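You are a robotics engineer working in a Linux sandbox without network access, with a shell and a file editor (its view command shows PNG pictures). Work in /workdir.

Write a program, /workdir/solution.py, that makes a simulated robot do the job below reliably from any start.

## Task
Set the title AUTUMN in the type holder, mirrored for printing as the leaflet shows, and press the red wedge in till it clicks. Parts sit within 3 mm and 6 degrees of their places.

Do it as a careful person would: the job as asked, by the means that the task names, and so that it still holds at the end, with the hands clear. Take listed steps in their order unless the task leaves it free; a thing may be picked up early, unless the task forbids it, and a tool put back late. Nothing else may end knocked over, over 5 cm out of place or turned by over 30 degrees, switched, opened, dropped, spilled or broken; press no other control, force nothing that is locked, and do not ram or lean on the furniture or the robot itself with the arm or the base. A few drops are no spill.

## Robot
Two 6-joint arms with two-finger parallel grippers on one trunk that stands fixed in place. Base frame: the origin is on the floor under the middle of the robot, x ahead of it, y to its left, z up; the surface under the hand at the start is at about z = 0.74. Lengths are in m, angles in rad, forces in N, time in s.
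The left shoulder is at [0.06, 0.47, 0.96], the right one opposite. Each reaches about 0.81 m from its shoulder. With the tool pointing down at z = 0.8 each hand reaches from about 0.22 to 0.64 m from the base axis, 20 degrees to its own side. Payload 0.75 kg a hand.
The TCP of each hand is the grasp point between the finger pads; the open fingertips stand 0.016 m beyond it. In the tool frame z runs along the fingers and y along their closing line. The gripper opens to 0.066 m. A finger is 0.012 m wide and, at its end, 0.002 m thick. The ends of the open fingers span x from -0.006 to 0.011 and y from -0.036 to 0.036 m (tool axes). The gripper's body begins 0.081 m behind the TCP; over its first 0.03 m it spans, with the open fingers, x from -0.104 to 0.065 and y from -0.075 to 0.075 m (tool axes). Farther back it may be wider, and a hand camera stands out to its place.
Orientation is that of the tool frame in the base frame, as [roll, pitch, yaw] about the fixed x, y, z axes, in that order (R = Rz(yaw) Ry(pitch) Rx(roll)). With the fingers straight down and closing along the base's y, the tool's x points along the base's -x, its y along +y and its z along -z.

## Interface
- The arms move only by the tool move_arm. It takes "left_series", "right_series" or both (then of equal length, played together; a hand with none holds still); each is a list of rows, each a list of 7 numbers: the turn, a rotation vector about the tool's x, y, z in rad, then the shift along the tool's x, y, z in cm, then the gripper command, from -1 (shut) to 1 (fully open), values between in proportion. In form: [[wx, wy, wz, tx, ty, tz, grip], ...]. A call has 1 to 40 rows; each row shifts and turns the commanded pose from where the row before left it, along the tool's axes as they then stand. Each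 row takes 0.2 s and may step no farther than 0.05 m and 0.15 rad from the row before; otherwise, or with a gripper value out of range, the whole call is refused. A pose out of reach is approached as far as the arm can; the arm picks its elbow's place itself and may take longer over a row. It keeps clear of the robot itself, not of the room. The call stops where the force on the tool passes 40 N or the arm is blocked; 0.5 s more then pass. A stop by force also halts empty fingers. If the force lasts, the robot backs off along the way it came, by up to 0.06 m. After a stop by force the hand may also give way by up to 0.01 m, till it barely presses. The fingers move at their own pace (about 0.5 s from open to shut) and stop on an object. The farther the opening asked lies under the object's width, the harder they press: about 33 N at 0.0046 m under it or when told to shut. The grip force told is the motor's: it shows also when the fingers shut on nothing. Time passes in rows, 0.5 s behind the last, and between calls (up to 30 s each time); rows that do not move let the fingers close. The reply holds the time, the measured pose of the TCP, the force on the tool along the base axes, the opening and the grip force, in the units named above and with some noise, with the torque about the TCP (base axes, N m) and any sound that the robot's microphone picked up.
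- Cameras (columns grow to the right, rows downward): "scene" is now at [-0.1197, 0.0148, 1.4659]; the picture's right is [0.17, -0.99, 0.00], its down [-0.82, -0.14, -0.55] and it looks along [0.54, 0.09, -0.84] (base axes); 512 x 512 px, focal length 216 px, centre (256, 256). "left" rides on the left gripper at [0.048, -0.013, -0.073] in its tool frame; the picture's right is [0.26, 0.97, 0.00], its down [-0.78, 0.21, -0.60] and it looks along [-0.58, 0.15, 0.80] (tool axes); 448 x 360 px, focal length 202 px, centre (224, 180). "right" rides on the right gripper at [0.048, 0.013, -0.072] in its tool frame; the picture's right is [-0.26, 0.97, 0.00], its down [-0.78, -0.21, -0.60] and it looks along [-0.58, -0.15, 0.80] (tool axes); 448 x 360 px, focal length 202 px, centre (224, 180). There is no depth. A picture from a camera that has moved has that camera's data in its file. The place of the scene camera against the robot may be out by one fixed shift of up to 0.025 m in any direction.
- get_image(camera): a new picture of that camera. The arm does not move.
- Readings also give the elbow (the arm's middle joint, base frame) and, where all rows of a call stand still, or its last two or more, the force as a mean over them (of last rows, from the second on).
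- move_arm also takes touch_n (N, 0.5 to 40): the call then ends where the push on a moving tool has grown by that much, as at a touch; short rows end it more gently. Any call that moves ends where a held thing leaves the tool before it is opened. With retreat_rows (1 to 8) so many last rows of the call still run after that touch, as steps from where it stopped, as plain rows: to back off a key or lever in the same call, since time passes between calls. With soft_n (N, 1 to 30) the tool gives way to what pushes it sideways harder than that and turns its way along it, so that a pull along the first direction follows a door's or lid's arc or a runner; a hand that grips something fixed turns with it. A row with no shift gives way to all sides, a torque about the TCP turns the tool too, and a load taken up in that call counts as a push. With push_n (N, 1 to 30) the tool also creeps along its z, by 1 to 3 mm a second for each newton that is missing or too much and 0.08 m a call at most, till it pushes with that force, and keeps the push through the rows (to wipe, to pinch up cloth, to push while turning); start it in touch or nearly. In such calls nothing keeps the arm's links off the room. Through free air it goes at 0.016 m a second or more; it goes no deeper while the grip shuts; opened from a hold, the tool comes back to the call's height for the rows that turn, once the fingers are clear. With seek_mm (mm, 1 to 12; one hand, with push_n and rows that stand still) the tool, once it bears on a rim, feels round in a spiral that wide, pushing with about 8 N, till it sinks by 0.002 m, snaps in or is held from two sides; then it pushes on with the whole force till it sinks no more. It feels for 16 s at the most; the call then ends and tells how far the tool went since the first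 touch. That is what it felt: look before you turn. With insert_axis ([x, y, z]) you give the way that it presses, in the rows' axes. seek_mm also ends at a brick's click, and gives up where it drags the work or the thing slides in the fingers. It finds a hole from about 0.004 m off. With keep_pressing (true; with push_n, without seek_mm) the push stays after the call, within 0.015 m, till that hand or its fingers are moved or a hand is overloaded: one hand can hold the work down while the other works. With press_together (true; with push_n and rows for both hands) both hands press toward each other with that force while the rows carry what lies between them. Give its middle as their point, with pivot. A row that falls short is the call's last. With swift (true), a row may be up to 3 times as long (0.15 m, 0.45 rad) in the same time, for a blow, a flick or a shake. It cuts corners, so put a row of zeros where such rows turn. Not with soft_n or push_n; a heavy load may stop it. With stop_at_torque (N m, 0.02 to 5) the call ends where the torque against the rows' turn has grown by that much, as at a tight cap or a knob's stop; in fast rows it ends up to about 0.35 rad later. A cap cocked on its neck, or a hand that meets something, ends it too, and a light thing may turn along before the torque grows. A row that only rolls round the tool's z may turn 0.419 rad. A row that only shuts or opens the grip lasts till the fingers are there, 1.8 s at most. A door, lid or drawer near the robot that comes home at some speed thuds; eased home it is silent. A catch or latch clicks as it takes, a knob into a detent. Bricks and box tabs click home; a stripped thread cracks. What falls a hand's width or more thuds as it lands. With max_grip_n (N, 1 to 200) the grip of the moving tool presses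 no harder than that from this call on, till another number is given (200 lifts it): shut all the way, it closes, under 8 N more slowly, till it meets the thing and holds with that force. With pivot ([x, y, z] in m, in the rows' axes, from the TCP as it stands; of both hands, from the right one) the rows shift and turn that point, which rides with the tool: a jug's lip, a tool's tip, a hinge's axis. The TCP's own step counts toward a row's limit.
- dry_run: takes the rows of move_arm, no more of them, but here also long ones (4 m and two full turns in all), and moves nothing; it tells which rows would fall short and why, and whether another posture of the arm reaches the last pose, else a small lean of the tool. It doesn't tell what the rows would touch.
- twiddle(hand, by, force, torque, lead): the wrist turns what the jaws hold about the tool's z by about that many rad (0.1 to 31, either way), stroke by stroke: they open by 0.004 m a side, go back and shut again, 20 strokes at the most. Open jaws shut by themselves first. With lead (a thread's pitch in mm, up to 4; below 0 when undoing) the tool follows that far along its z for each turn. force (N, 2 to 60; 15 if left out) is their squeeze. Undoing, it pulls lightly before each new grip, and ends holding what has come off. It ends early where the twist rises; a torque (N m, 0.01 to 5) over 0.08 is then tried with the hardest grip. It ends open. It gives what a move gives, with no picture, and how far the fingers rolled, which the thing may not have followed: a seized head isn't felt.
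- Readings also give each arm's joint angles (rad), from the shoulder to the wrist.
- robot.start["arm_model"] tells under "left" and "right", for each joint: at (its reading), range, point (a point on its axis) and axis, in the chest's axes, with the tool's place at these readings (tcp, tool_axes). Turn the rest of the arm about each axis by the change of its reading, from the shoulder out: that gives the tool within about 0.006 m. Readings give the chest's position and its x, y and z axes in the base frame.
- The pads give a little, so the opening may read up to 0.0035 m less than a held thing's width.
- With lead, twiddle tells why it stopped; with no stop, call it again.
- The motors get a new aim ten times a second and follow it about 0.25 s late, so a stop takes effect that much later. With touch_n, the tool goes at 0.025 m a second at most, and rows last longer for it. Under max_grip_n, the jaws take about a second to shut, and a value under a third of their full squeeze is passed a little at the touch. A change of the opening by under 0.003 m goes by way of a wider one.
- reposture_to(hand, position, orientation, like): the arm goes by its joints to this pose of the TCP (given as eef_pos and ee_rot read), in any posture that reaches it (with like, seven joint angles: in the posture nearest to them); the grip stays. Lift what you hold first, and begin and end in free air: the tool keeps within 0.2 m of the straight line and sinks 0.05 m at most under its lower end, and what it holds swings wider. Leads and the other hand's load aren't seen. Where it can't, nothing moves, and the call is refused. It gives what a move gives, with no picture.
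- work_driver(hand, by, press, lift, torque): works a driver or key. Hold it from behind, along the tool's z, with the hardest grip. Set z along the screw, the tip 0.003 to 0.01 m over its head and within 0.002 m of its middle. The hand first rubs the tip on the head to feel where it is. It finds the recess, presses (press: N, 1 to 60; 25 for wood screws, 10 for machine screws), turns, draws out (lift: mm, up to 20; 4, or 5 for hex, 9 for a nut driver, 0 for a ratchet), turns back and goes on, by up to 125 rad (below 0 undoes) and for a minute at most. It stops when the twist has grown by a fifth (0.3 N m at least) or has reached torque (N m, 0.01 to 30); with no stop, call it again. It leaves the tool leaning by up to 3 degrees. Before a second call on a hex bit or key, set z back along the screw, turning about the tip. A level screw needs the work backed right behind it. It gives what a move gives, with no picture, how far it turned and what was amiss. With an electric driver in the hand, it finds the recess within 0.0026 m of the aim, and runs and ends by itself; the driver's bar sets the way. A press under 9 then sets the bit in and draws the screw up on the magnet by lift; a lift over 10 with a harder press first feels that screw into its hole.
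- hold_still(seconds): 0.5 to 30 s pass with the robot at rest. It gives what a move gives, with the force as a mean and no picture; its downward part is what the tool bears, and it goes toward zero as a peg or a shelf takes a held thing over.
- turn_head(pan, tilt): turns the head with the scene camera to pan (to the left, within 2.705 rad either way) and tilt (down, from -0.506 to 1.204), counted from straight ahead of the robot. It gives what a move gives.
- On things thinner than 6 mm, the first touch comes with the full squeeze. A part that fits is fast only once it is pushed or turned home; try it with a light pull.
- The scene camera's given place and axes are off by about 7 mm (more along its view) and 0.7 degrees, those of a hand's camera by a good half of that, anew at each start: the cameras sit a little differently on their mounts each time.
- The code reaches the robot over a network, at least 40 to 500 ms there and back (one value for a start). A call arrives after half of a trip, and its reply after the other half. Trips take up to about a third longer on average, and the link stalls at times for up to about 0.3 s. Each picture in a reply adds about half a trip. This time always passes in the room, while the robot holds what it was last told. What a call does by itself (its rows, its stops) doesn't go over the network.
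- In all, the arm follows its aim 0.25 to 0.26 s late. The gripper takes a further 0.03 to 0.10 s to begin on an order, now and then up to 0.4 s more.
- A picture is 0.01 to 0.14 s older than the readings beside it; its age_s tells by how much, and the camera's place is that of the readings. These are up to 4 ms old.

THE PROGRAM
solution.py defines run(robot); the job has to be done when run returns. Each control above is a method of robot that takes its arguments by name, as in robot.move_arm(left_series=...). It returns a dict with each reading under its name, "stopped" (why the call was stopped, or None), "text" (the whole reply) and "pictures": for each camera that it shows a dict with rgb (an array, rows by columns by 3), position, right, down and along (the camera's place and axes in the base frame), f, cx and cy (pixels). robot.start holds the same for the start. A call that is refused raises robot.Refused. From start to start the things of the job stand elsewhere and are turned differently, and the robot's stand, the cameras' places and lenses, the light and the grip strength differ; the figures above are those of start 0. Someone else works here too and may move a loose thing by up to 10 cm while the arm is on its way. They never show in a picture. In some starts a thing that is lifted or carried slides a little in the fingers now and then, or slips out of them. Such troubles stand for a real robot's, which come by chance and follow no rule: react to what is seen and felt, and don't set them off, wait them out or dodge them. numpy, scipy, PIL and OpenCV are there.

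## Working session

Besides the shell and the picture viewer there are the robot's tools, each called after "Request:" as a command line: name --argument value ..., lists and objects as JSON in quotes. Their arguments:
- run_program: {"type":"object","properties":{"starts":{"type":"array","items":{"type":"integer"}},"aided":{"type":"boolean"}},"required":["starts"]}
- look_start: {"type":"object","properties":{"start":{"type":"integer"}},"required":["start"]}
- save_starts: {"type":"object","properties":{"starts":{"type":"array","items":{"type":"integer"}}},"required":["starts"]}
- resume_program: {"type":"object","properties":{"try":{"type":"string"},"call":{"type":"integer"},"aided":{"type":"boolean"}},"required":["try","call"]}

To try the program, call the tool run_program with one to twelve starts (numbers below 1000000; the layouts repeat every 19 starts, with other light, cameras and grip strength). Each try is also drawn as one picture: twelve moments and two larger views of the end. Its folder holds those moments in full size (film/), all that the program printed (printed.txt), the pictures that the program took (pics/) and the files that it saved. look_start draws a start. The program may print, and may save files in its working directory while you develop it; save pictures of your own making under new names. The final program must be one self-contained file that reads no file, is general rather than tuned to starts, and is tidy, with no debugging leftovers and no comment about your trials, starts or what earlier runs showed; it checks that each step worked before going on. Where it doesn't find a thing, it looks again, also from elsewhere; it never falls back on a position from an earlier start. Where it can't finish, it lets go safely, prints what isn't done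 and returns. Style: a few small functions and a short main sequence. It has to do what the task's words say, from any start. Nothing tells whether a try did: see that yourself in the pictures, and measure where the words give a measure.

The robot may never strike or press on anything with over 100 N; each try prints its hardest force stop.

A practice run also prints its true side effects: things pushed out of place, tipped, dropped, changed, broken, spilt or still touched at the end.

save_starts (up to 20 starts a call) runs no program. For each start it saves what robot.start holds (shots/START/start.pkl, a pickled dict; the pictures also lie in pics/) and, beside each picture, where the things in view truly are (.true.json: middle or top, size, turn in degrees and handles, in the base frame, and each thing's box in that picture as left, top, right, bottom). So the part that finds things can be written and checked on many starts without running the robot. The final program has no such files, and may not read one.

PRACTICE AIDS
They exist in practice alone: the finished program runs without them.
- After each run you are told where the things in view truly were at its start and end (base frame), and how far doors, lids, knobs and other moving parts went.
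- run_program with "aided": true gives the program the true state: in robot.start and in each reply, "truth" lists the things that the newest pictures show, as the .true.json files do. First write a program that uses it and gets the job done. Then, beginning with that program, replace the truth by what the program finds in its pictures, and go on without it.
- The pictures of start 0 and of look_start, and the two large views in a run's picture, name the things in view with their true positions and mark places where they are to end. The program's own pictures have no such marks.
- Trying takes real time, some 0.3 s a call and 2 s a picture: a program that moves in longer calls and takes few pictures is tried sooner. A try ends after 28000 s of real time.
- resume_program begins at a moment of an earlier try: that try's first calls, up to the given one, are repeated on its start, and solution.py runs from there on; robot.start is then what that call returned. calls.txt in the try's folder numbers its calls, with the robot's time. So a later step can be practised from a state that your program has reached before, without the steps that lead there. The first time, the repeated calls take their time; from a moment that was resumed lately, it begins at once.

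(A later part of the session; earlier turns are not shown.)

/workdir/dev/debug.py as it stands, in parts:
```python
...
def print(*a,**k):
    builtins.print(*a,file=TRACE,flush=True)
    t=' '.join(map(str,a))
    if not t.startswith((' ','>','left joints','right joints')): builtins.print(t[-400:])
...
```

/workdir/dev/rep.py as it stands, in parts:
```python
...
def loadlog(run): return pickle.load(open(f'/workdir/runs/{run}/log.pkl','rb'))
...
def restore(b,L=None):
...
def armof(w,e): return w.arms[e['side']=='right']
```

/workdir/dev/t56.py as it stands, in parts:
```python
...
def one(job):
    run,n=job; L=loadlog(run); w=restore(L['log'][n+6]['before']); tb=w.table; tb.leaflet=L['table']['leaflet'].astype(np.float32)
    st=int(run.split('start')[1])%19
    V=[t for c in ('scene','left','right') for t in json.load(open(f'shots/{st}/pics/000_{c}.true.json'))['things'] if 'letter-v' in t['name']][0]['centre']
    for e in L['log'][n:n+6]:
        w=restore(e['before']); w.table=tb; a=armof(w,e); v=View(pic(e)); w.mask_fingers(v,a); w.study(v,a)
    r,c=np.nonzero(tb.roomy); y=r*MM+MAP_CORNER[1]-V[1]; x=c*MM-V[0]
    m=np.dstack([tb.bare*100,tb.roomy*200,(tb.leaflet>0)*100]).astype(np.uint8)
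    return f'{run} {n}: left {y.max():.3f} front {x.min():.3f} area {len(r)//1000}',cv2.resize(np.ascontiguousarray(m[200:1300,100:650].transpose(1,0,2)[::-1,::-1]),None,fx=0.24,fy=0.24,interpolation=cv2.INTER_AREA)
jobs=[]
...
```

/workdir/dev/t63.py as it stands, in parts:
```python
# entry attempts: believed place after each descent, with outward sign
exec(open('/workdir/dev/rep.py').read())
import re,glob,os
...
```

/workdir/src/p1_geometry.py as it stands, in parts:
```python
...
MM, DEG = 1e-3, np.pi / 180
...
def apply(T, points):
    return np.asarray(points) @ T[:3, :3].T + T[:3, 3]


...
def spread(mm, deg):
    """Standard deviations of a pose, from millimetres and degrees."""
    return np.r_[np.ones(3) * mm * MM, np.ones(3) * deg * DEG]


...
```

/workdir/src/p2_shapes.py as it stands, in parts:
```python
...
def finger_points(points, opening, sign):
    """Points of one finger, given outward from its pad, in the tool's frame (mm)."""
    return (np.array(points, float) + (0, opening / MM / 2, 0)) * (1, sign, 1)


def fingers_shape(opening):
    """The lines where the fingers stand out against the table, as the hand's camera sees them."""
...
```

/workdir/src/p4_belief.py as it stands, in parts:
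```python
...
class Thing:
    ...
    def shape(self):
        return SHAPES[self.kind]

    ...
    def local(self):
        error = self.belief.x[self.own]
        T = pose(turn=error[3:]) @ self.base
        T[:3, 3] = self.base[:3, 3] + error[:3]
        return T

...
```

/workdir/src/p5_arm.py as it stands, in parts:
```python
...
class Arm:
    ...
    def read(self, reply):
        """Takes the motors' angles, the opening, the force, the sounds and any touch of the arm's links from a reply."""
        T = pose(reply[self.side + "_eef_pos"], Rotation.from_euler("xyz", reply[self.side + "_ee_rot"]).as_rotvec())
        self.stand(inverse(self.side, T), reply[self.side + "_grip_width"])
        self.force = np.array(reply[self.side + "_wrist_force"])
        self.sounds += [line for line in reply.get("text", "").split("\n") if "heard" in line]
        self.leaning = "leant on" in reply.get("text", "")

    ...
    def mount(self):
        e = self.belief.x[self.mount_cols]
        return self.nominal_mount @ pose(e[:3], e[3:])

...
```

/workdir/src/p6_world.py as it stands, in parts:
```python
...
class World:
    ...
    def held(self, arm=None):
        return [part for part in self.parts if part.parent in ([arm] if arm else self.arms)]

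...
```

View /workdir/pics/a.png

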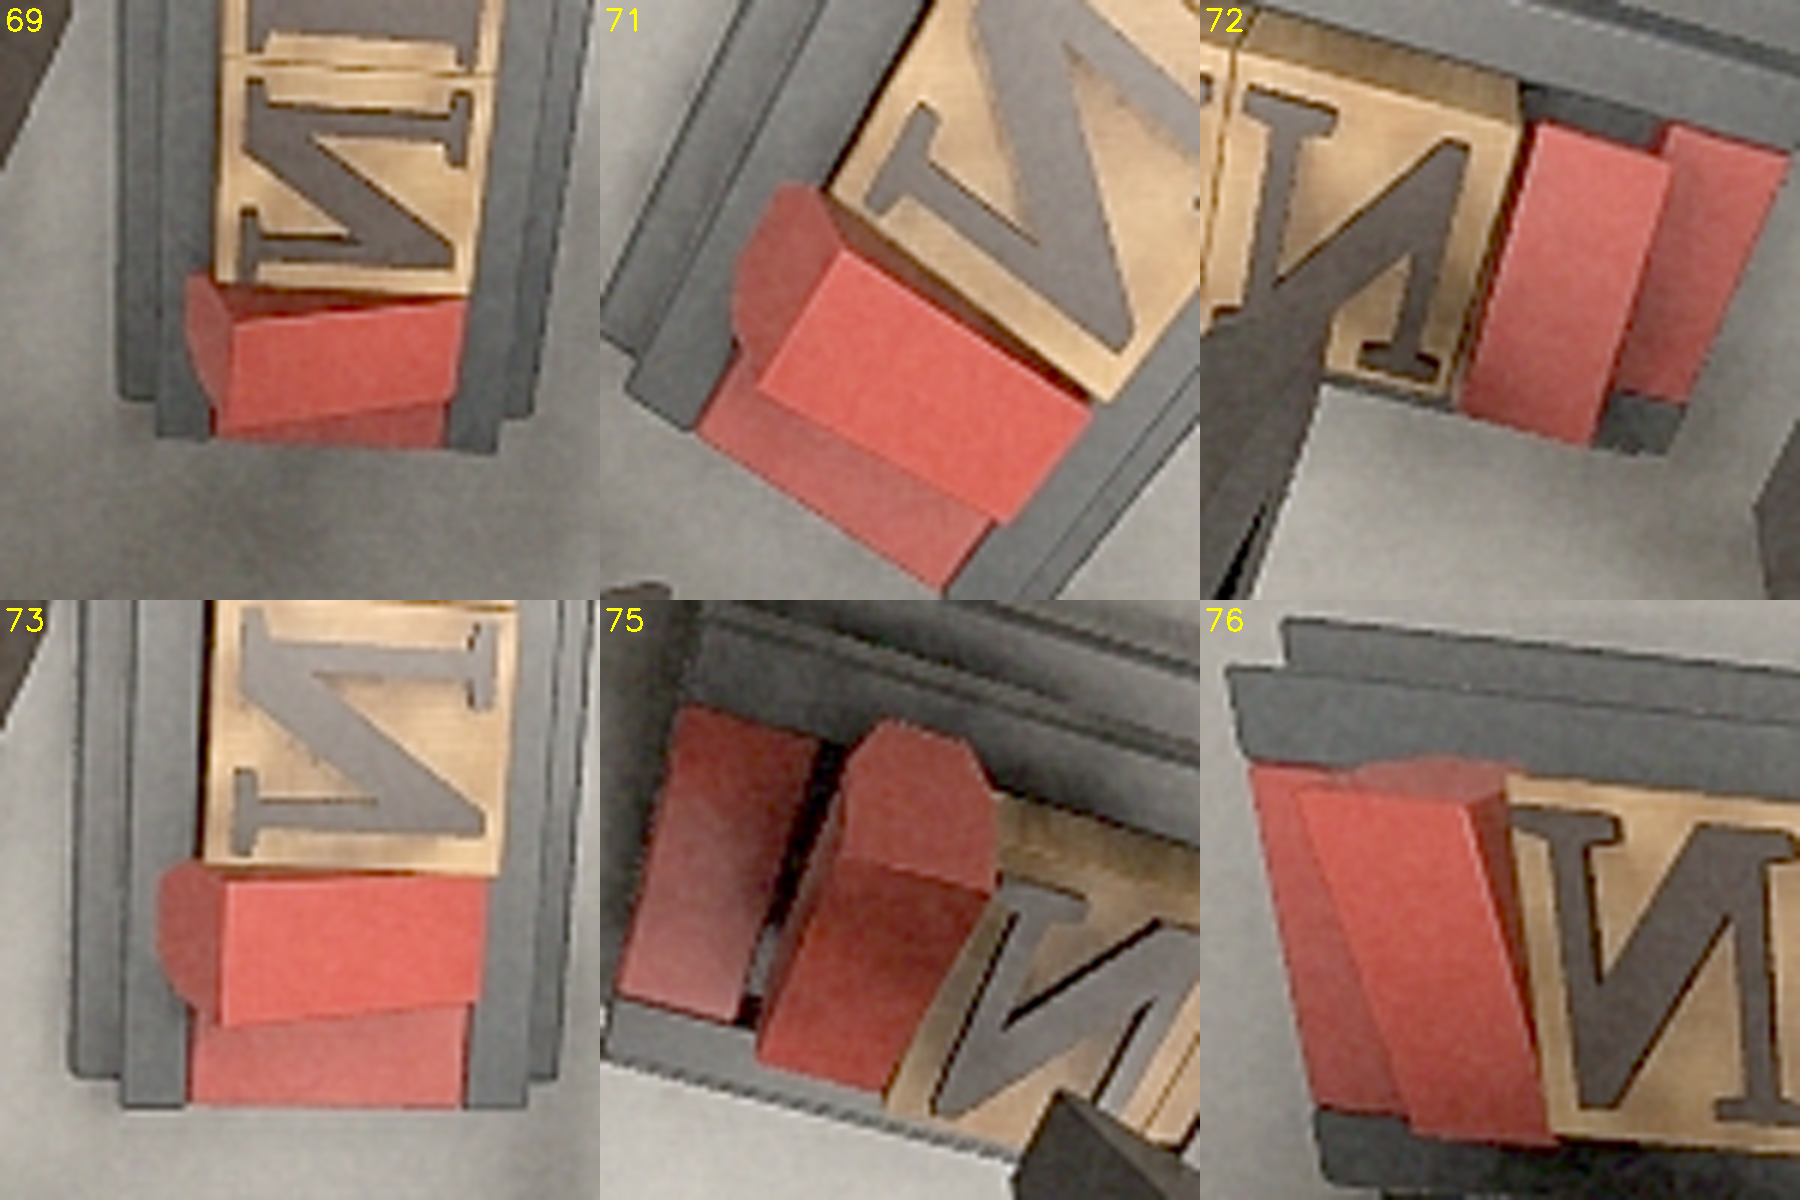

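```bash
cd /workdir && grep -n "def measure_fingers" -A28 src/p6*.py; python - <<'EOF'
exec(open('/workdir/dev/rep.py').read())
np.set_printoptions(suppress=True,linewidth=200,precision=1)
ims=[]
for run,n in (('029_start655802',77),('030_start655802',81),('029_start2012',70),('030_start655802',247),('030_start655802',242),('030_start655802',128)):
    L=loadlog(run); e=L['log'][n]; w=restore(e.get('after',e['before'])); a=armof(w,e); p=w.held()[0]
    C=inv(a.mount()); S=6
    def px(P):
        q=apply(C,P); return np.c_[e['cx']+e['f']*q[:,0]/q[:,2],e['cy']+e['f']*q[:,1]/q[:,2]]
    u,v=px(apply(p.local(),[(0,0,0.019)]))[0].astype(int)
    im=cv2.imdecode(e['png'],1)[...,::-1]; im=(255*(im/255.)**0.5).astype(np.uint8)
    im=cv2.resize(im[v-50:v+50,u-55:u+55],None,fx=S,fy=S,interpolation=cv2.INTER_CUBIC)
    f=lambda P:((px(P)-(u-55,v-50))*S).round().astype(int)
    for ed in fingers_shape(a.opening).edges: A,B=f(ed[:2]); cv2.line(im,tuple(A),tuple(B),(0,255,0),1)
    for s in (-1,1):
        for A in f(finger_points([(-6,0,16),(11,0,16)],a.opening,s)*MM): cv2.circle(im,tuple(A),4,(255,255,0),1)
    for A in f(apply(p.local(),p.shape.corners)): cv2.circle(im,tuple(A),3,(255,0,0),1)
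    cv2.putText(im,f'{run} {n}',(4,20),0,0.7,(0,255,255),2); ims.append(im)
    print(run,n,'mount err',w.belief.x[a.mount_cols]/spread(1,1),'tips in wedge',(apply(inv(p.local()),[(-.003,0,.016),(.007,0,.016)])*1e3).ravel(),'f',e['f'])
cv2.imwrite('pics/a.png',np.vstack([np.hstack(ims[:3]),np.hstack(ims[3:])]))
EOF
```

```text
131:    def measure_fingers(self, view, arm):
132-        """Finds how the camera sits against the empty fingers."""
133-        observation = lambda: inv(arm.mount()), arm.mount_cols
134-        guess, _, doubt = self.belief.expect(*observation)
135-        unsure = np.sqrt(np.trace(doubt[:3, :3]))
136-        if unsure > 0.3 * MM and not self.held(arm):
137-            shifts = grid((0, -4, 4), (0, -4, 4), (0, -8, 8))[:27 if unsure > 3 * MM else 1] * MM
138-            shape, doubt = fingers_shape(arm.opening), doubt + np.diag(spread(0.3, 0.1) ** 2)
139-            fits = [fit_edges(view, shape, pose(shift) @ guess, doubt, [], (14, 10, 6, 3, 2, 2)) for shift in shifts]
140-            fit = max(fits, key=lambda fit: fit.matched)
141-            if fit.matched > GOOD_MATCH:
142-                self.belief.absorb(*observation, fit, spread(0.25, 0.1))
143-
144-    def expected(self, arm, thing):
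145-        """A thing's pose in the arm's camera with its covariance, and whether that is sure enough to look for it there."""
146-        guess, _, doubt = self.belief.expect(*self.observation(arm, thing))
147-        return guess, doubt, np.trace(doubt[:3, :3]) < (10 * MM) ** 2
148-
149-    def follow(self, view, arm, thing):
150-        """Measures a known thing near where it is expected."""
151-        thing.seen = False
152-        if view.sample(np.ones_like(view.free), view.project(apply(inv(arm.camera()) @ thing.pose(), thing.shape.corners))).any():
153-            guess, doubt, sure = self.expected(arm, thing)
154-            if sure:
155-                fit = best_fit(view, thing.shape, guess, doubt, self.blockers(arm, thing), thing.parent is not arm)
156-                thing.seen = fit.matched > GOOD_MATCH and fit.count > (12 if thing.parent else 20) and self.absorb(arm, thing, fit)
157-        return thing.seen
158-
159-    def find_in_hand(self, view, arm, part):
029_start655802 77 mount err [-2.6 -1.2  5.   0.  -0.4  0.7] tips in wedge [-3.5 -0.9 11.4  4.1 -1.  17.9] f 202.3
030_start655802 81 mount err [-2.4 -1.1  4.8 -0.  -0.5  0.8] tips in wedge [-3.7 -0.9 11.8  4.6 -1.  17.4] f 202.3
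029_start2012 70 mount err [-2.3  0.2  4.4 -0.3 -0.1 -0.2] tips in wedge [-3.7  0.2 11.4  3.9  0.2 17.8] f 202.3
030_start655802 247 mount err [-0.9  0.2  2.1  0.1 -0.9  1.3] tips in wedge [ 6.   0.7 15.2 -1.7  0.7  8.9] f 202.3
030_start655802 242 mount err [-1.   0.2  2.1  0.1 -0.9  1.3] tips in wedge [ 6.   0.7 15.3 -1.7  0.7  9. ] f 202.3
030_start655802 128 mount err [-1.6 -0.4  3.6  0.1 -0.8  1.1] tips in wedge [ 2.9  0.9 17.  -4.6  0.8 10.5] f 202.3
```

View /workdir/pics/a.png

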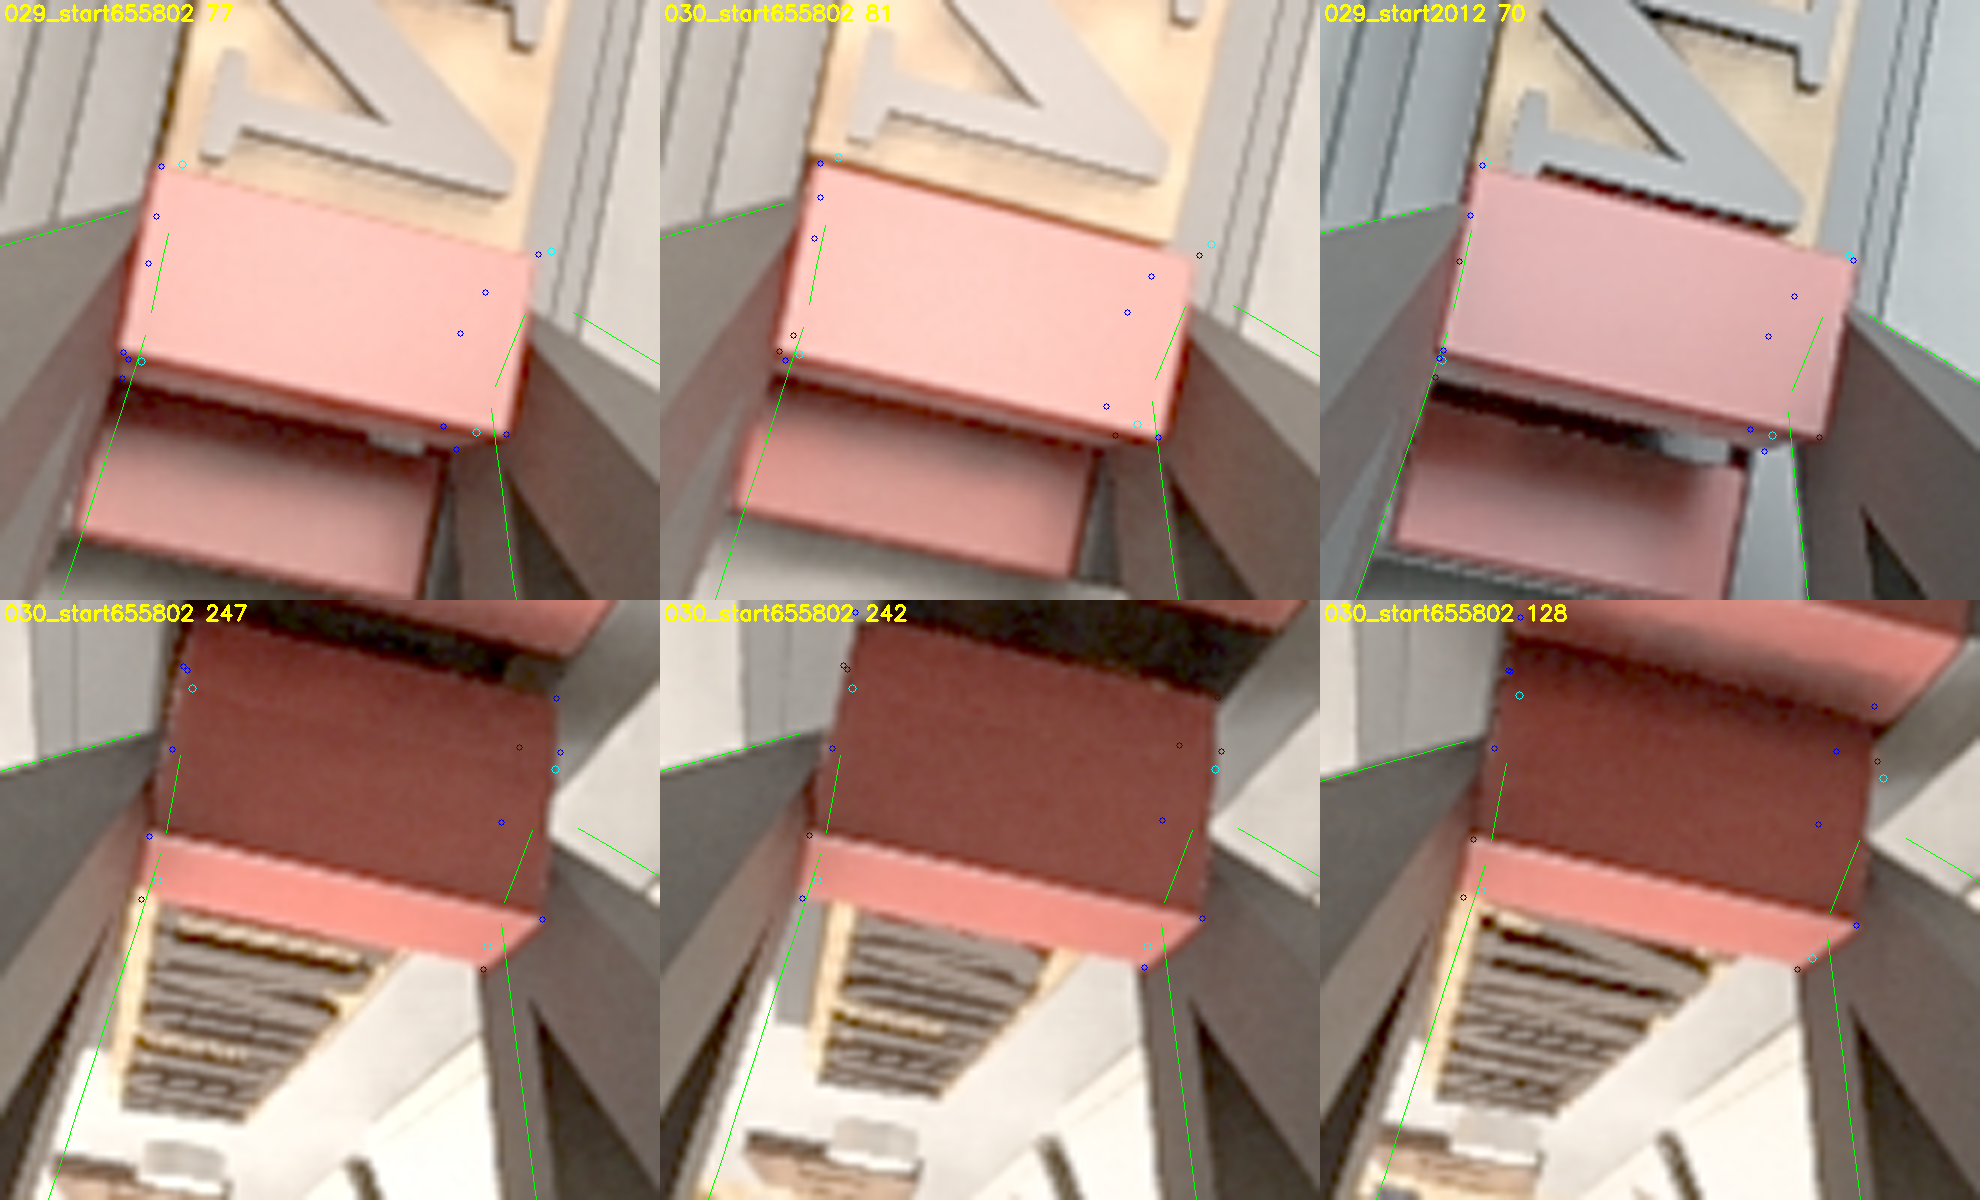

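```bash
cd /workdir; ls; ls src dev; wc -l src/*.py; cat dev/build.sh
```

```text
__pycache__
dev
pics
runs
shots
solution.py
src
src_bak1
src_bak2
src_bak3
src_bak4
src_bak5
src_bak6
src_bak7
start0
dev:
004_start12.txt
006_start126.txt
008_start18.txt
008_start31.txt
008_start63.txt
base.py
bench.pkl
bench.py
build.sh
c126b.pkl
cal.py
cal2.py
cal3.py
cal4.py
cam_014_start6.pkl
cam_015_start1.pkl
cam_015_start12.pkl
cam_015_start6.pkl
cam_017_start1.pkl
cam_017_start11.pkl
cam_017_start12.pkl
cam_017_start14.pkl
cam_017_start2.pkl
cam_017_start5.pkl
cam_018_start9.pkl
debug.py
e1.py
e2.py
e3.py
e4.py
e5.py
ed.py
final_v1.py
fing0.py
fing1.py
lib.py
m1.py
m2.py
m3.py
m4.py
m_drop.py
ps.py
rep.py
rep1.py
sheet.py
t1.py
t10.py
t11.py
t12.py
t13.py
t14.py
t15.py
t16.py
t17.py
t18.py
t19.py
t2.py
t20.py
t21.py
t22.py
t23.py
t24.py
t25.py
t26.py
t27.py
t28.py
t29.py
t3.py
t30.py
t31.py
t32.py
t33.py
t34.py
t35.py
t36.py
t37.py
t38.py
t39.py
t4.py
t40.py
t41.py
t42.py
t43.py
t44.py
t45.py
t46.py
t47.py
t48.py
t49.py
t5.py
t50.py
t51.py
t52.py
t53.py
t54.py
t55.py
t56.py
t6.py
t60.py
t61.py
t62.py
t63.py
t7.py
t8.py
t9.py
tend.py
tr.py
tr2.py
vm.py
vs.py

src:
p1_geometry.py
p2_shapes.py
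p3_vision.py
p4_belief.py
p5_arm.py
p6_world.py
p7_room.py
p8_moves.py
p9_work.py
   96 src/p1_geometry.py
   98 src/p2_shapes.py
  232 src/p3_vision.py
   87 src/p4_belief.py
  145 src/p5_arm.py
  278 src/p6_world.py
  104 src/p7_room.py
  142 src/p8_moves.py
  381 src/p9_work.py
 1563 total
#!/bin/bash
# build.sh [extra main] : development build; build.sh final : the final file
cd /workdir
if [ "$1" = final ]; then cat src/p*.py > solution.py; else cat src/p*.py $1 dev/debug.py > solution.py; fi
python -m py_compile solution.py && wc -l solution.py
```

```bash
cd /workdir; cat src/p9*.py
```

```text
# ---------------------------------------------------------------- grips and plans

ROW = [*TITLE, "wedge"]
SLOTS = np.array([STOP - sum(WIDTH[kind] + 0.25 for kind in ROW[:n + 1]) + WIDTH[ROW[n]] / 2 for n in range(len(TITLE))] + [7.5 - STOP]) * MM
TIPS, TIP_HEIGHT = [(-0.003, 0, 0.016), (0.007, 0, 0.016)], 0.0115
LEANS = (0, 10, -10, 20, -20, 25, -25, 30, -30, 35, -35, 40, -40)

# tool: the tool's pose in the part's frame. width: what the fingers close on.
Grip = namedtuple("Grip", "arm tool opening width")


def grips(world, kind, turns=(0, 180)):
    """The ways to hold a part by its upper half. Narrow parts are held off their middle, clear of their neighbour in the row."""
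    for arm, turn, lean, play in itertools.product(world.arms, turns, LEANS, (16, 9)):
        tool, width = pointing((0, 0, 0), turn * DEG, lean * DEG), WIDTH[kind] if turn % 180 else DEPTH
        tool[:3, 3] = -apply(tool, PAD)
        tool[0, 3] -= np.clip(12.5 - WIDTH[kind] / 2, 0, 4) * MM * (turn % 180 == 0)
        tool[2, 3] += TIP_HEIGHT - apply(tool, TIPS)[:, 2].min()
        yield Grip(arm, tool, (width + play) * MM, width * MM)


def stray_grips(world, kind):
    """The ways to hold a part from any side, also over an edge, as is needed to turn it over."""
    middle, size = SHAPES[kind].corners.mean(0), np.ptp(SHAPES[kind].corners, axis=0)
    for arm, turn, lean in itertools.product(world.arms, QUARTER_TURNS, (0, 22, 45, 68)):
        tool = turn @ pitch(lean * DEG)
        tool[:3, 3] = middle - 0.24 * size * tool[:3, 2] - apply(tool, PAD)
        width = abs(size @ tool[:3, 1])
        yield Grip(arm, tool, width + 0.012, width)


def ease(heights, grip, T, tips=True):
    """Up to 1 where a grip has reach and room to spare with the part at this pose; below 0 where it has none."""
    tool = T @ grip.tool
    reach = min(grip.arm.reserve(tool), grip.arm.reserve(up(HOVER) @ tool)) / 0.15
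    return reach if reach < 0 else min(reach, clearance(heights, tool, hand_points(grip.opening, tips)) / 0.01, 1)


def merit(world, grip, *eases):
    """Ranks grips by their tightest spot. Better are upright and wide-open ones, a steep view, the hand at work, and untried ones."""
    bonus = -0.5 * (1 + grip.tool[2, 2]) + 10 * (grip.opening - grip.width) + min(grip.tool[2, 0] + 0.17, 0) + 0.05 * (grip.arm is world.active)
    return min(eases) * np.exp(bonus) * 0.7 ** sum(np.abs(tool - grip.tool).max() < 0.2 for tool in grip.arm.tried)


def slot_pose(world, x, z=FLOOR * MM, y=0):
    return world.holder.pose() @ pose((x, y, z))


def setting_ease(world, heights, grip, index):
    """The ease of a grip at a slot; less where the fingers lean over the row."""
    fitting = abs(grip.tool[1, 1]) > 0.9 and apply(grip.tool, TIPS)[:, 2].min() > TIP_HEIGHT - 0.001
    return fitting * ease(heights, grip, slot_pose(world, SLOTS[index]), False) * (1 + 0.6 * min(grip.tool[0, 2], 0))


def setting_grips(world, index):
    """The grips with which a part can go into its slot, each with its ease there."""
    heights = world.heights()
    eases = [(setting_ease(world, heights, grip, index), grip) for grip in grips(world, ROW[index])]
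    if max(value for value, _ in eases) <= 0:
        raise Setback(f"no hand reaches the place of the {ROW[index]}")
    return [(value, grip) for value, grip in eases if value > 0]


def free_spots(world, heights):
    """Places to put a part down, apart from each other; those first that both hands reach."""
    spots, chosen = grid(np.arange(0.26, 0.52, 0.015), np.arange(-0.25, 0.25, 0.015), [TABLE]), []
    room = at(cv2.distanceTransform((heights == 0).astype(np.uint8), cv2.DIST_L2, 3), spots)
    free = at(world.table.roomy & world.table.extent, spots) & (room > 28)
    for n in np.argsort(norm(spots[:, :2] - (0.35, 0), axis=1) - 3 * MM * np.minimum(room, 48)):
        if free[n] and all(norm(spots[n] - spot) > 0.025 for spot in chosen):
            chosen.append(spots[n])
    return chosen[:20]


def relays(world, part, face, taking, onward):
    """Plans (merit, taking grip, pose) to lay a part on a free spot on one of its faces, where an onward grip can take it."""
    heights, lying = world.heights(but=part), up(-apply(face, part.shape.corners)[:, 2].min()) @ face
    taking, onward = (sorted(((value, grip) for value, grip in ways if value > 0 and (face @ grip.tool)[2, 2] < -0.6),
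                             key=lambda way: -merit(world, way[1], way[0]))[:6] for ways in (taking, onward))
    for spot, turn in itertools.product(free_spots(world, heights) if taking else [], np.arange(0, 360, 30) * DEG):
        T = pose(spot) @ yaw(turn) @ lying
        after = max([merit(world, grip, value, ease(heights, grip, T)) for value, grip in onward] + [0.001])
        effort = norm(gap(part.pose(), T) * (0.5, 0.5, 0.5, 0.01, 0.01, 0.01))
        for value, grip in taking:
            yield merit(world, grip, value, ease(heights, grip, T)) * after * np.exp(-effort), grip, T


def plan_relay(world, part, taking, setting):
    """The best way to stand a part where a setting grip can take it, or else to lay it where it can be stood up."""
    plans = [plan for plan in relays(world, part, FACES[0], taking, setting) if plan[0] > 0]
    if not plans:
        righting = [(1, grip) for grip in stray_grips(world, part.kind) if grip.tool[2, 2] < -0.6]
        plans = [plan for face in FACES[1:] for plan in relays(world, part, face, taking, righting) if plan[0] > 0]
    return max(plans, key=lambda plan: plan[0], default=(0, None, None))


def plan(world, kind, setting):
    """Chooses a part and a grip: one that can set it, or else one that can bring it to a better spot. Strays come first."""
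    parts, plans = [part for part in world.loose(kind) if part.is_stray()] or world.loose(kind), []
    for part in parts:
        heights = world.heights(but=part)
        for flip in (np.eye(4), yaw(np.pi))[:1 + (kind == "wedge")]:
            plans += [(merit(world, grip, value, ease(heights, grip, part.pose() @ flip)), part, flip, grip) for value, grip in setting]
    if max(plan[0] for plan in plans) < 0.5 * max(merit(world, grip, value) for value, grip in setting):
        for part in parts:
            heights, ways = world.heights(but=part), stray_grips(world, kind) if part.is_stray() else grips(world, kind, (0, 90, 180, 270))
            value, grip, _ = plan_relay(world, part, [(ease(heights, grip, part.pose()), grip) for grip in ways], setting)
            plans.append((value / 2, part, np.eye(4), grip))
    value, part, flip, grip = max(plans, key=lambda plan: plan[0])
    if value <= 0:
        raise Setback(f"no hand can take the {kind}")
    part.base = part.base @ flip
    return part, grip


# ---------------------------------------------------------------- handling

ROUGH = spread(1.2, 1.5)


def pick(world, part, grip):
    """Looks at a part from just over it and again between the fingers, then takes it, unless it has proved to lie otherwise."""
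    arm, kind, world.last_place = grip.arm, part.kind, part.pose()[:3, 3]
    arm.tried.append(grip.tool)
    travel(world, arm, up(HOVER) @ part.pose() @ grip.tool, grip.opening)
    for height in (HOVER, 0):
        expected = part.pose()
        world.look(arm)
        if part not in world.parts or height and not part.seen:
            raise Setback(f"the {kind} isn't where it was")
        if (part.kind != kind or np.any(np.abs(gap(expected, part.pose())) > spread(10, 15))
                or height and ease(world.heights(but=part), grip, part.pose()) < 0):
            return lift(arm, HOVER - height)
        if height:
            arm.settle(up(0.02) @ part.pose(), inv(grip.tool), spread(2.5, 3))
        arm.settle(part.pose(), inv(grip.tool), ROUGH * (1.5 if height else 1))
    if np.any(np.abs(gap(part.pose(), arm.pose() @ inv(grip.tool))) > spread(5, 6)):
        raise Setback(f"the fingers don't get round the {kind}")
    arm.set_opening(0)
    if abs(arm.opening + 0.0015 - grip.width) > 0.004:
        arm.set_opening(grip.opening)
        raise Setback(f"the fingers didn't close on the {kind}")
    part.grip, part.steady, part.taken_from = grip, not part.is_stray(), part.pose()
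    hold(arm, part, inv(arm.pose()) @ part.pose())


def watch(world, part, slide=1.0):
    """Measures how the held part sits in the fingers: it is steady if it shows there, neither turned nor slid aside."""
    world.belief.blur(part.own, IN_HAND * (1, 0.2, 1, 0.2, 1, 0.2) * slide)
    world.look(part.parent)
    part.steady = part.seen and np.all(np.abs(gap(inv(part.grip.tool), part.local())) < spread((5, 5, 9), 15))


def carry(world, part, T):
    travel(world, part.parent, T @ inv(part.local()))
    watch(world, part)


def release(part, opening):
    """Opens the fingers and lifts them off the part."""
    arm = part.parent
    part.put(part.pose(), spread(1, 1))
    arm.set_opening(opening)
    lift(arm)


def put_down(world, part, setting=()):
    """Puts the held part on a free spot, from where one of the setting grips can take it; failing that, back where it was.
    If it wasn't held steadily, it has to be found anew."""
    arm, grip, steady = part.parent, part.grip._replace(tool=inv(part.local())), part.steady
    value, _, spot = plan_relay(world, part, [(1, grip)], setting)
    spot = spot if value else part.taken_from
    carry(world, part, up(HOVER + 0.004) @ spot)
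    if value and ease(world.heights(), grip, spot) < 0:
        return
    level = part.local() @ inv(spot) @ pose(spot[:3, 3])
    arm.settle(up(0.007) @ pose(spot[:3, 3]), level, spread(3, 1.5))
    arm.settle(pose(spot[:3, 3]), level, spread((3, 3, 1), (1.5, 1.5, 3)), 3)
    release(part, grip.opening)
    part.put(spot, LYING)
    if not steady:
        world.lose(part)


def check_entry(world, part):
    """Measures the held part against the holder, which has to show in this picture or the one before."""
    shown = world.holder_shows()
    world.belief.blur(world.holder.own, spread((0.3, 0.3, 0), (0, 0, 0.2)))
    watch(world, part, 0.3)
    if not part.steady or not (shown or world.holder_shows()):
        raise Setback(f"the {part.kind} and the holder don't both show where they should")


def enter(world, part, x):
    """Lowers the held part between the rails, the last bit by the shoulder alone, so that no other joint's backlash leads it astray.
    Where it catches, eases off and tries again a little back from the row or aside, mostly toward the shoulder."""
    arm, fine = part.parent, spread((0.8 if part.kind == "wedge" else 1.5, 0.4, 1.2), (1, 1.5, 0.6))
    inward = np.sign(gap(world.holder.pose(), pose(shoulder(arm.side)))[1])
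    arm.settle(slot_pose(world, x, 0.042), part.local(), spread(2, 2))
    check_entry(world, part)
    for back, aside in np.array([(0, 0), (0.3, 0.7), (0, 1.4), (0.8, -0.8), (0, 2.1), (-0.7, 0.4), (0.8, -1.7)]) * MM:
        arm.settle(slot_pose(world, x - back, (RAIL_TOP + 4) * MM, inward * aside), part.local(), fine * 1.5)
        check_entry(world, part)
        arm.settle(slot_pose(world, x - back, (RAIL_TOP + 2) * MM, inward * aside), part.local(), fine)
        sag = arm.sag
        arm.settle(slot_pose(world, x, (RAIL_TOP - 4) * MM), part.local(), spread((20, 20, 1.5), 20), 4, movers=[SHOULDER])
        check_entry(world, part)
        if gap(world.holder.pose(), part.pose())[2] < (RAIL_TOP - 2) * MM:
            return sag
        arm.relax(sag)
    raise Setback(f"the {part.kind} doesn't go between the rails")


def row_end(world):
    """Where the row ends along the holder."""
    return min([STOP * MM] + [part.local()[0, 3] - WIDTH[part.kind] * MM / 2 for part in world.row()])


def set_part(world, part, index):
    """Brings the held part over the holder; from there puts it in clear of the row, slides it up to it and lets go."""
    arm, half, is_block = part.parent, WIDTH[part.kind] * MM / 2, part.kind != "wedge"
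    x = max(row_end(world) - half - 0.007, SLOTS[-1] - 0.8 * MM)
    if norm(gap(slot_pose(world, x, 0.053), part.pose())[:3]) > 0.018:
        return carry(world, part, slot_pose(world, x, 0.053))
    sag = enter(world, part, x)
    x = SLOTS[index]
    arm.settle(slot_pose(world, x, (FLOOR + 2 - is_block) * MM), part.local(), spread((0.7, 1.2, 1.5), 1.5), 5)
    arm.relax(sag)
    x = gap(world.holder.pose(), part.pose())[0]
    release(part, 0.04)
    part.put(pose((x, 0, FLOOR * MM)), spread(1, 1), world.holder)
    world.row_checked = False


def poke(world, start, end):
    """Moves the shut fingertips by steps from one point (x, z) of the holder to another, till it clicks or the force grows."""
    heights, way = world.heights(), np.subtract(end, start) / norm(np.subtract(end, start))
    ways = [grip._replace(tool=up(-TIP_HEIGHT) @ grip.tool, opening=0) for grip in grips(world, "wedge", (90, 270))]
    grip = max(ways, key=lambda grip: merit(world, grip, ease(heights, grip, slot_pose(world, *end), False)))
    arm, tip, latched = grip.arm, inv(grip.tool), world.latched()
    arm.tried.append(grip.tool)
    travel(world, arm, slot_pose(world, start[0], 0.06) @ grip.tool, 0.04)
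    world.look(arm)
    if not world.holder_shows():
        raise Setback("the holder doesn't show where it should")
    arm.set_opening(0)
    arm.settle(slot_pose(world, start[0], 0.045), tip, ROUGH)
    arm.settle(slot_pose(world, *start), tip, ROUGH)
    sag = arm.sag
    for _ in range(16):
        left = (end - gap(world.holder.pose(), arm.pose() @ tip)[[0, 2]]) @ way
        if left > 0.5 * MM and arm.force[2] < 25 and world.latched() == latched:
            arm.settle(slot_pose(world, *(end - way * max(left - 0.003, 0))), tip, spread((0.4, 2, 0.4), 2), 1, 25)
    arm.relax(sag)
    lift(arm)
    world.row_checked = False


def press_down(world, part):
    """Presses on a block's face, or on the wedge till it clicks. If that has been in vain, the last part is to come out again."""
    part.presses += 1
    if part.presses > 3 and part is world.row()[-1]:
        return part.put(part.pose(), spread(3, 4))
    x, top = (SLOTS[-1] - MM, WEDGE_HIGH - 4) if part.kind == "wedge" else (part.local()[0, 3], TYPE_HIGH)
    poke(world, (x, 0.045), (x, (FLOOR + top - 1) * MM))


def look_at_row(world):
    """Measures the row from above, from up to three places. Gives the parts that don't show."""
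    unseen = world.row()
    world.belief.blur(world.holder.own, spread((1.5, 1.5, 0), (0, 0, 0.7)))
    for vary in range(3):
        for part in unseen:
            if part.kind == "wedge":
                part.put(pose((SLOTS[-1], 0, FLOOR * MM)), spread((1, 0.7, 1.5), 2), world.holder)
            else:
                part.put(part.local(), spread((2, 0.7, 1), 2) * (1 + vary), world.holder)
        if unseen and look_at(world, np.mean([part.pose()[:3, 3] for part in unseen], axis=0), vary):
            unseen = [part for part in unseen if not part.seen]
    return unseen


def check_row(world):
    """Presses down what stands proud or doesn't show, and pushes up what has stayed behind."""
    unseen, row = look_at_row(world), world.row()
    for part in row[:len(TITLE) if world.latched() else None]:
        miss = gap(pose((0, 0, (FLOOR + (part.kind == "wedge")) * MM)), part.local())
        if part in unseen or miss[2] > 2.5 * MM or norm(miss[3:]) > 7 * DEG:
            return press_down(world, part)
    if 0 < len(row) <= len(TITLE):
        home = SLOTS[len(row) - 1] - WIDTH[row[-1].kind] * MM / 2
        if row_end(world) < home - 0.003:
            return poke(world, (row_end(world) - 0.01, 0.031), (home - 0.004, 0.031))
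    world.row_checked = True


# ---------------------------------------------------------------- the job

def advance(world):
    """Does the next thing: checks the row, presses the wedge, or finds, takes, moves or sets the part for the first empty slot."""
    index, held = len(world.row()), world.held()
    if not held and not world.row_checked:
        return check_row(world)
    if index == len(ROW):
        return press_down(world, world.row()[-1])
    kind = ROW[index]
    if not held and len(world.loose(kind)) < ROW[index:].count(kind):
        return search(world, kind)
    setting = setting_grips(world, index)
    if not held:
        return pick(world, *plan(world, kind, setting))
    if held[0].steady and setting_ease(world, world.heights(), held[0].grip, index) > 0.4 * max(value for value, _ in setting):
        return set_part(world, held[0], index)
    put_down(world, held[0], setting)


def recover(world):
    """Lifts the hand. A part that has left the fingers is forgotten, and one that is loose in them is put down."""
    world.row_checked = False
    for part in world.held():
        if part.parent.opening < part.grip.width - 0.006:
            world.lose(part)
    lift(world.active)
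    for part in world.held():
        if not part.steady:
            put_down(world, part)


def is_done(world):
    return len(world.row()) == len(ROW) and world.latched() and world.row_checked


def work(world):
    """Goes on till the job is done or has long been stuck. After a setback it looks over the whole table anew."""
    furthest, stuck, fresh = 0, 0, False
    while not is_done(world) and stuck < 70:
        try:
            if not fresh:
                if world.setbacks:
                    recover(world)
                survey(world)
                for part in world.held():
                    part.steady = False
            fresh = True
            advance(world)
        except TROUBLES as trouble:
            print(f"Setback: {trouble}.")
            fresh, world.setbacks, stuck = False, world.setbacks + 1, stuck + 4
        stuck += 1
        if len(world.row()) > furthest:
            furthest, stuck = len(world.row()), 0
            for arm in world.arms:
                arm.tried.clear()


def withdraw(world):
    """Puts down what is still held and takes the hands clear."""
    for _ in range(4):
        with contextlib.suppress(*TROUBLES):
            for part in world.held():
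                put_down(world, part)
            if not world.held():
                park(world, world.active)
                return


def report(world):
    missing = ROW[len(world.row()):]
    if is_done(world):
        print(f"{TITLE} is set and the wedge has clicked in.")
    elif missing:
        print(f"Not done: still to be set: {', '.join(missing)}; the wedge isn't pressed in.")
    else:
        print("Not done: " + ("the row doesn't show as seated." if world.latched() else "the wedge hasn't clicked in."))


def run(robot):
    world = World(robot)
    work(world)
    withdraw(world)
    report(world)
```

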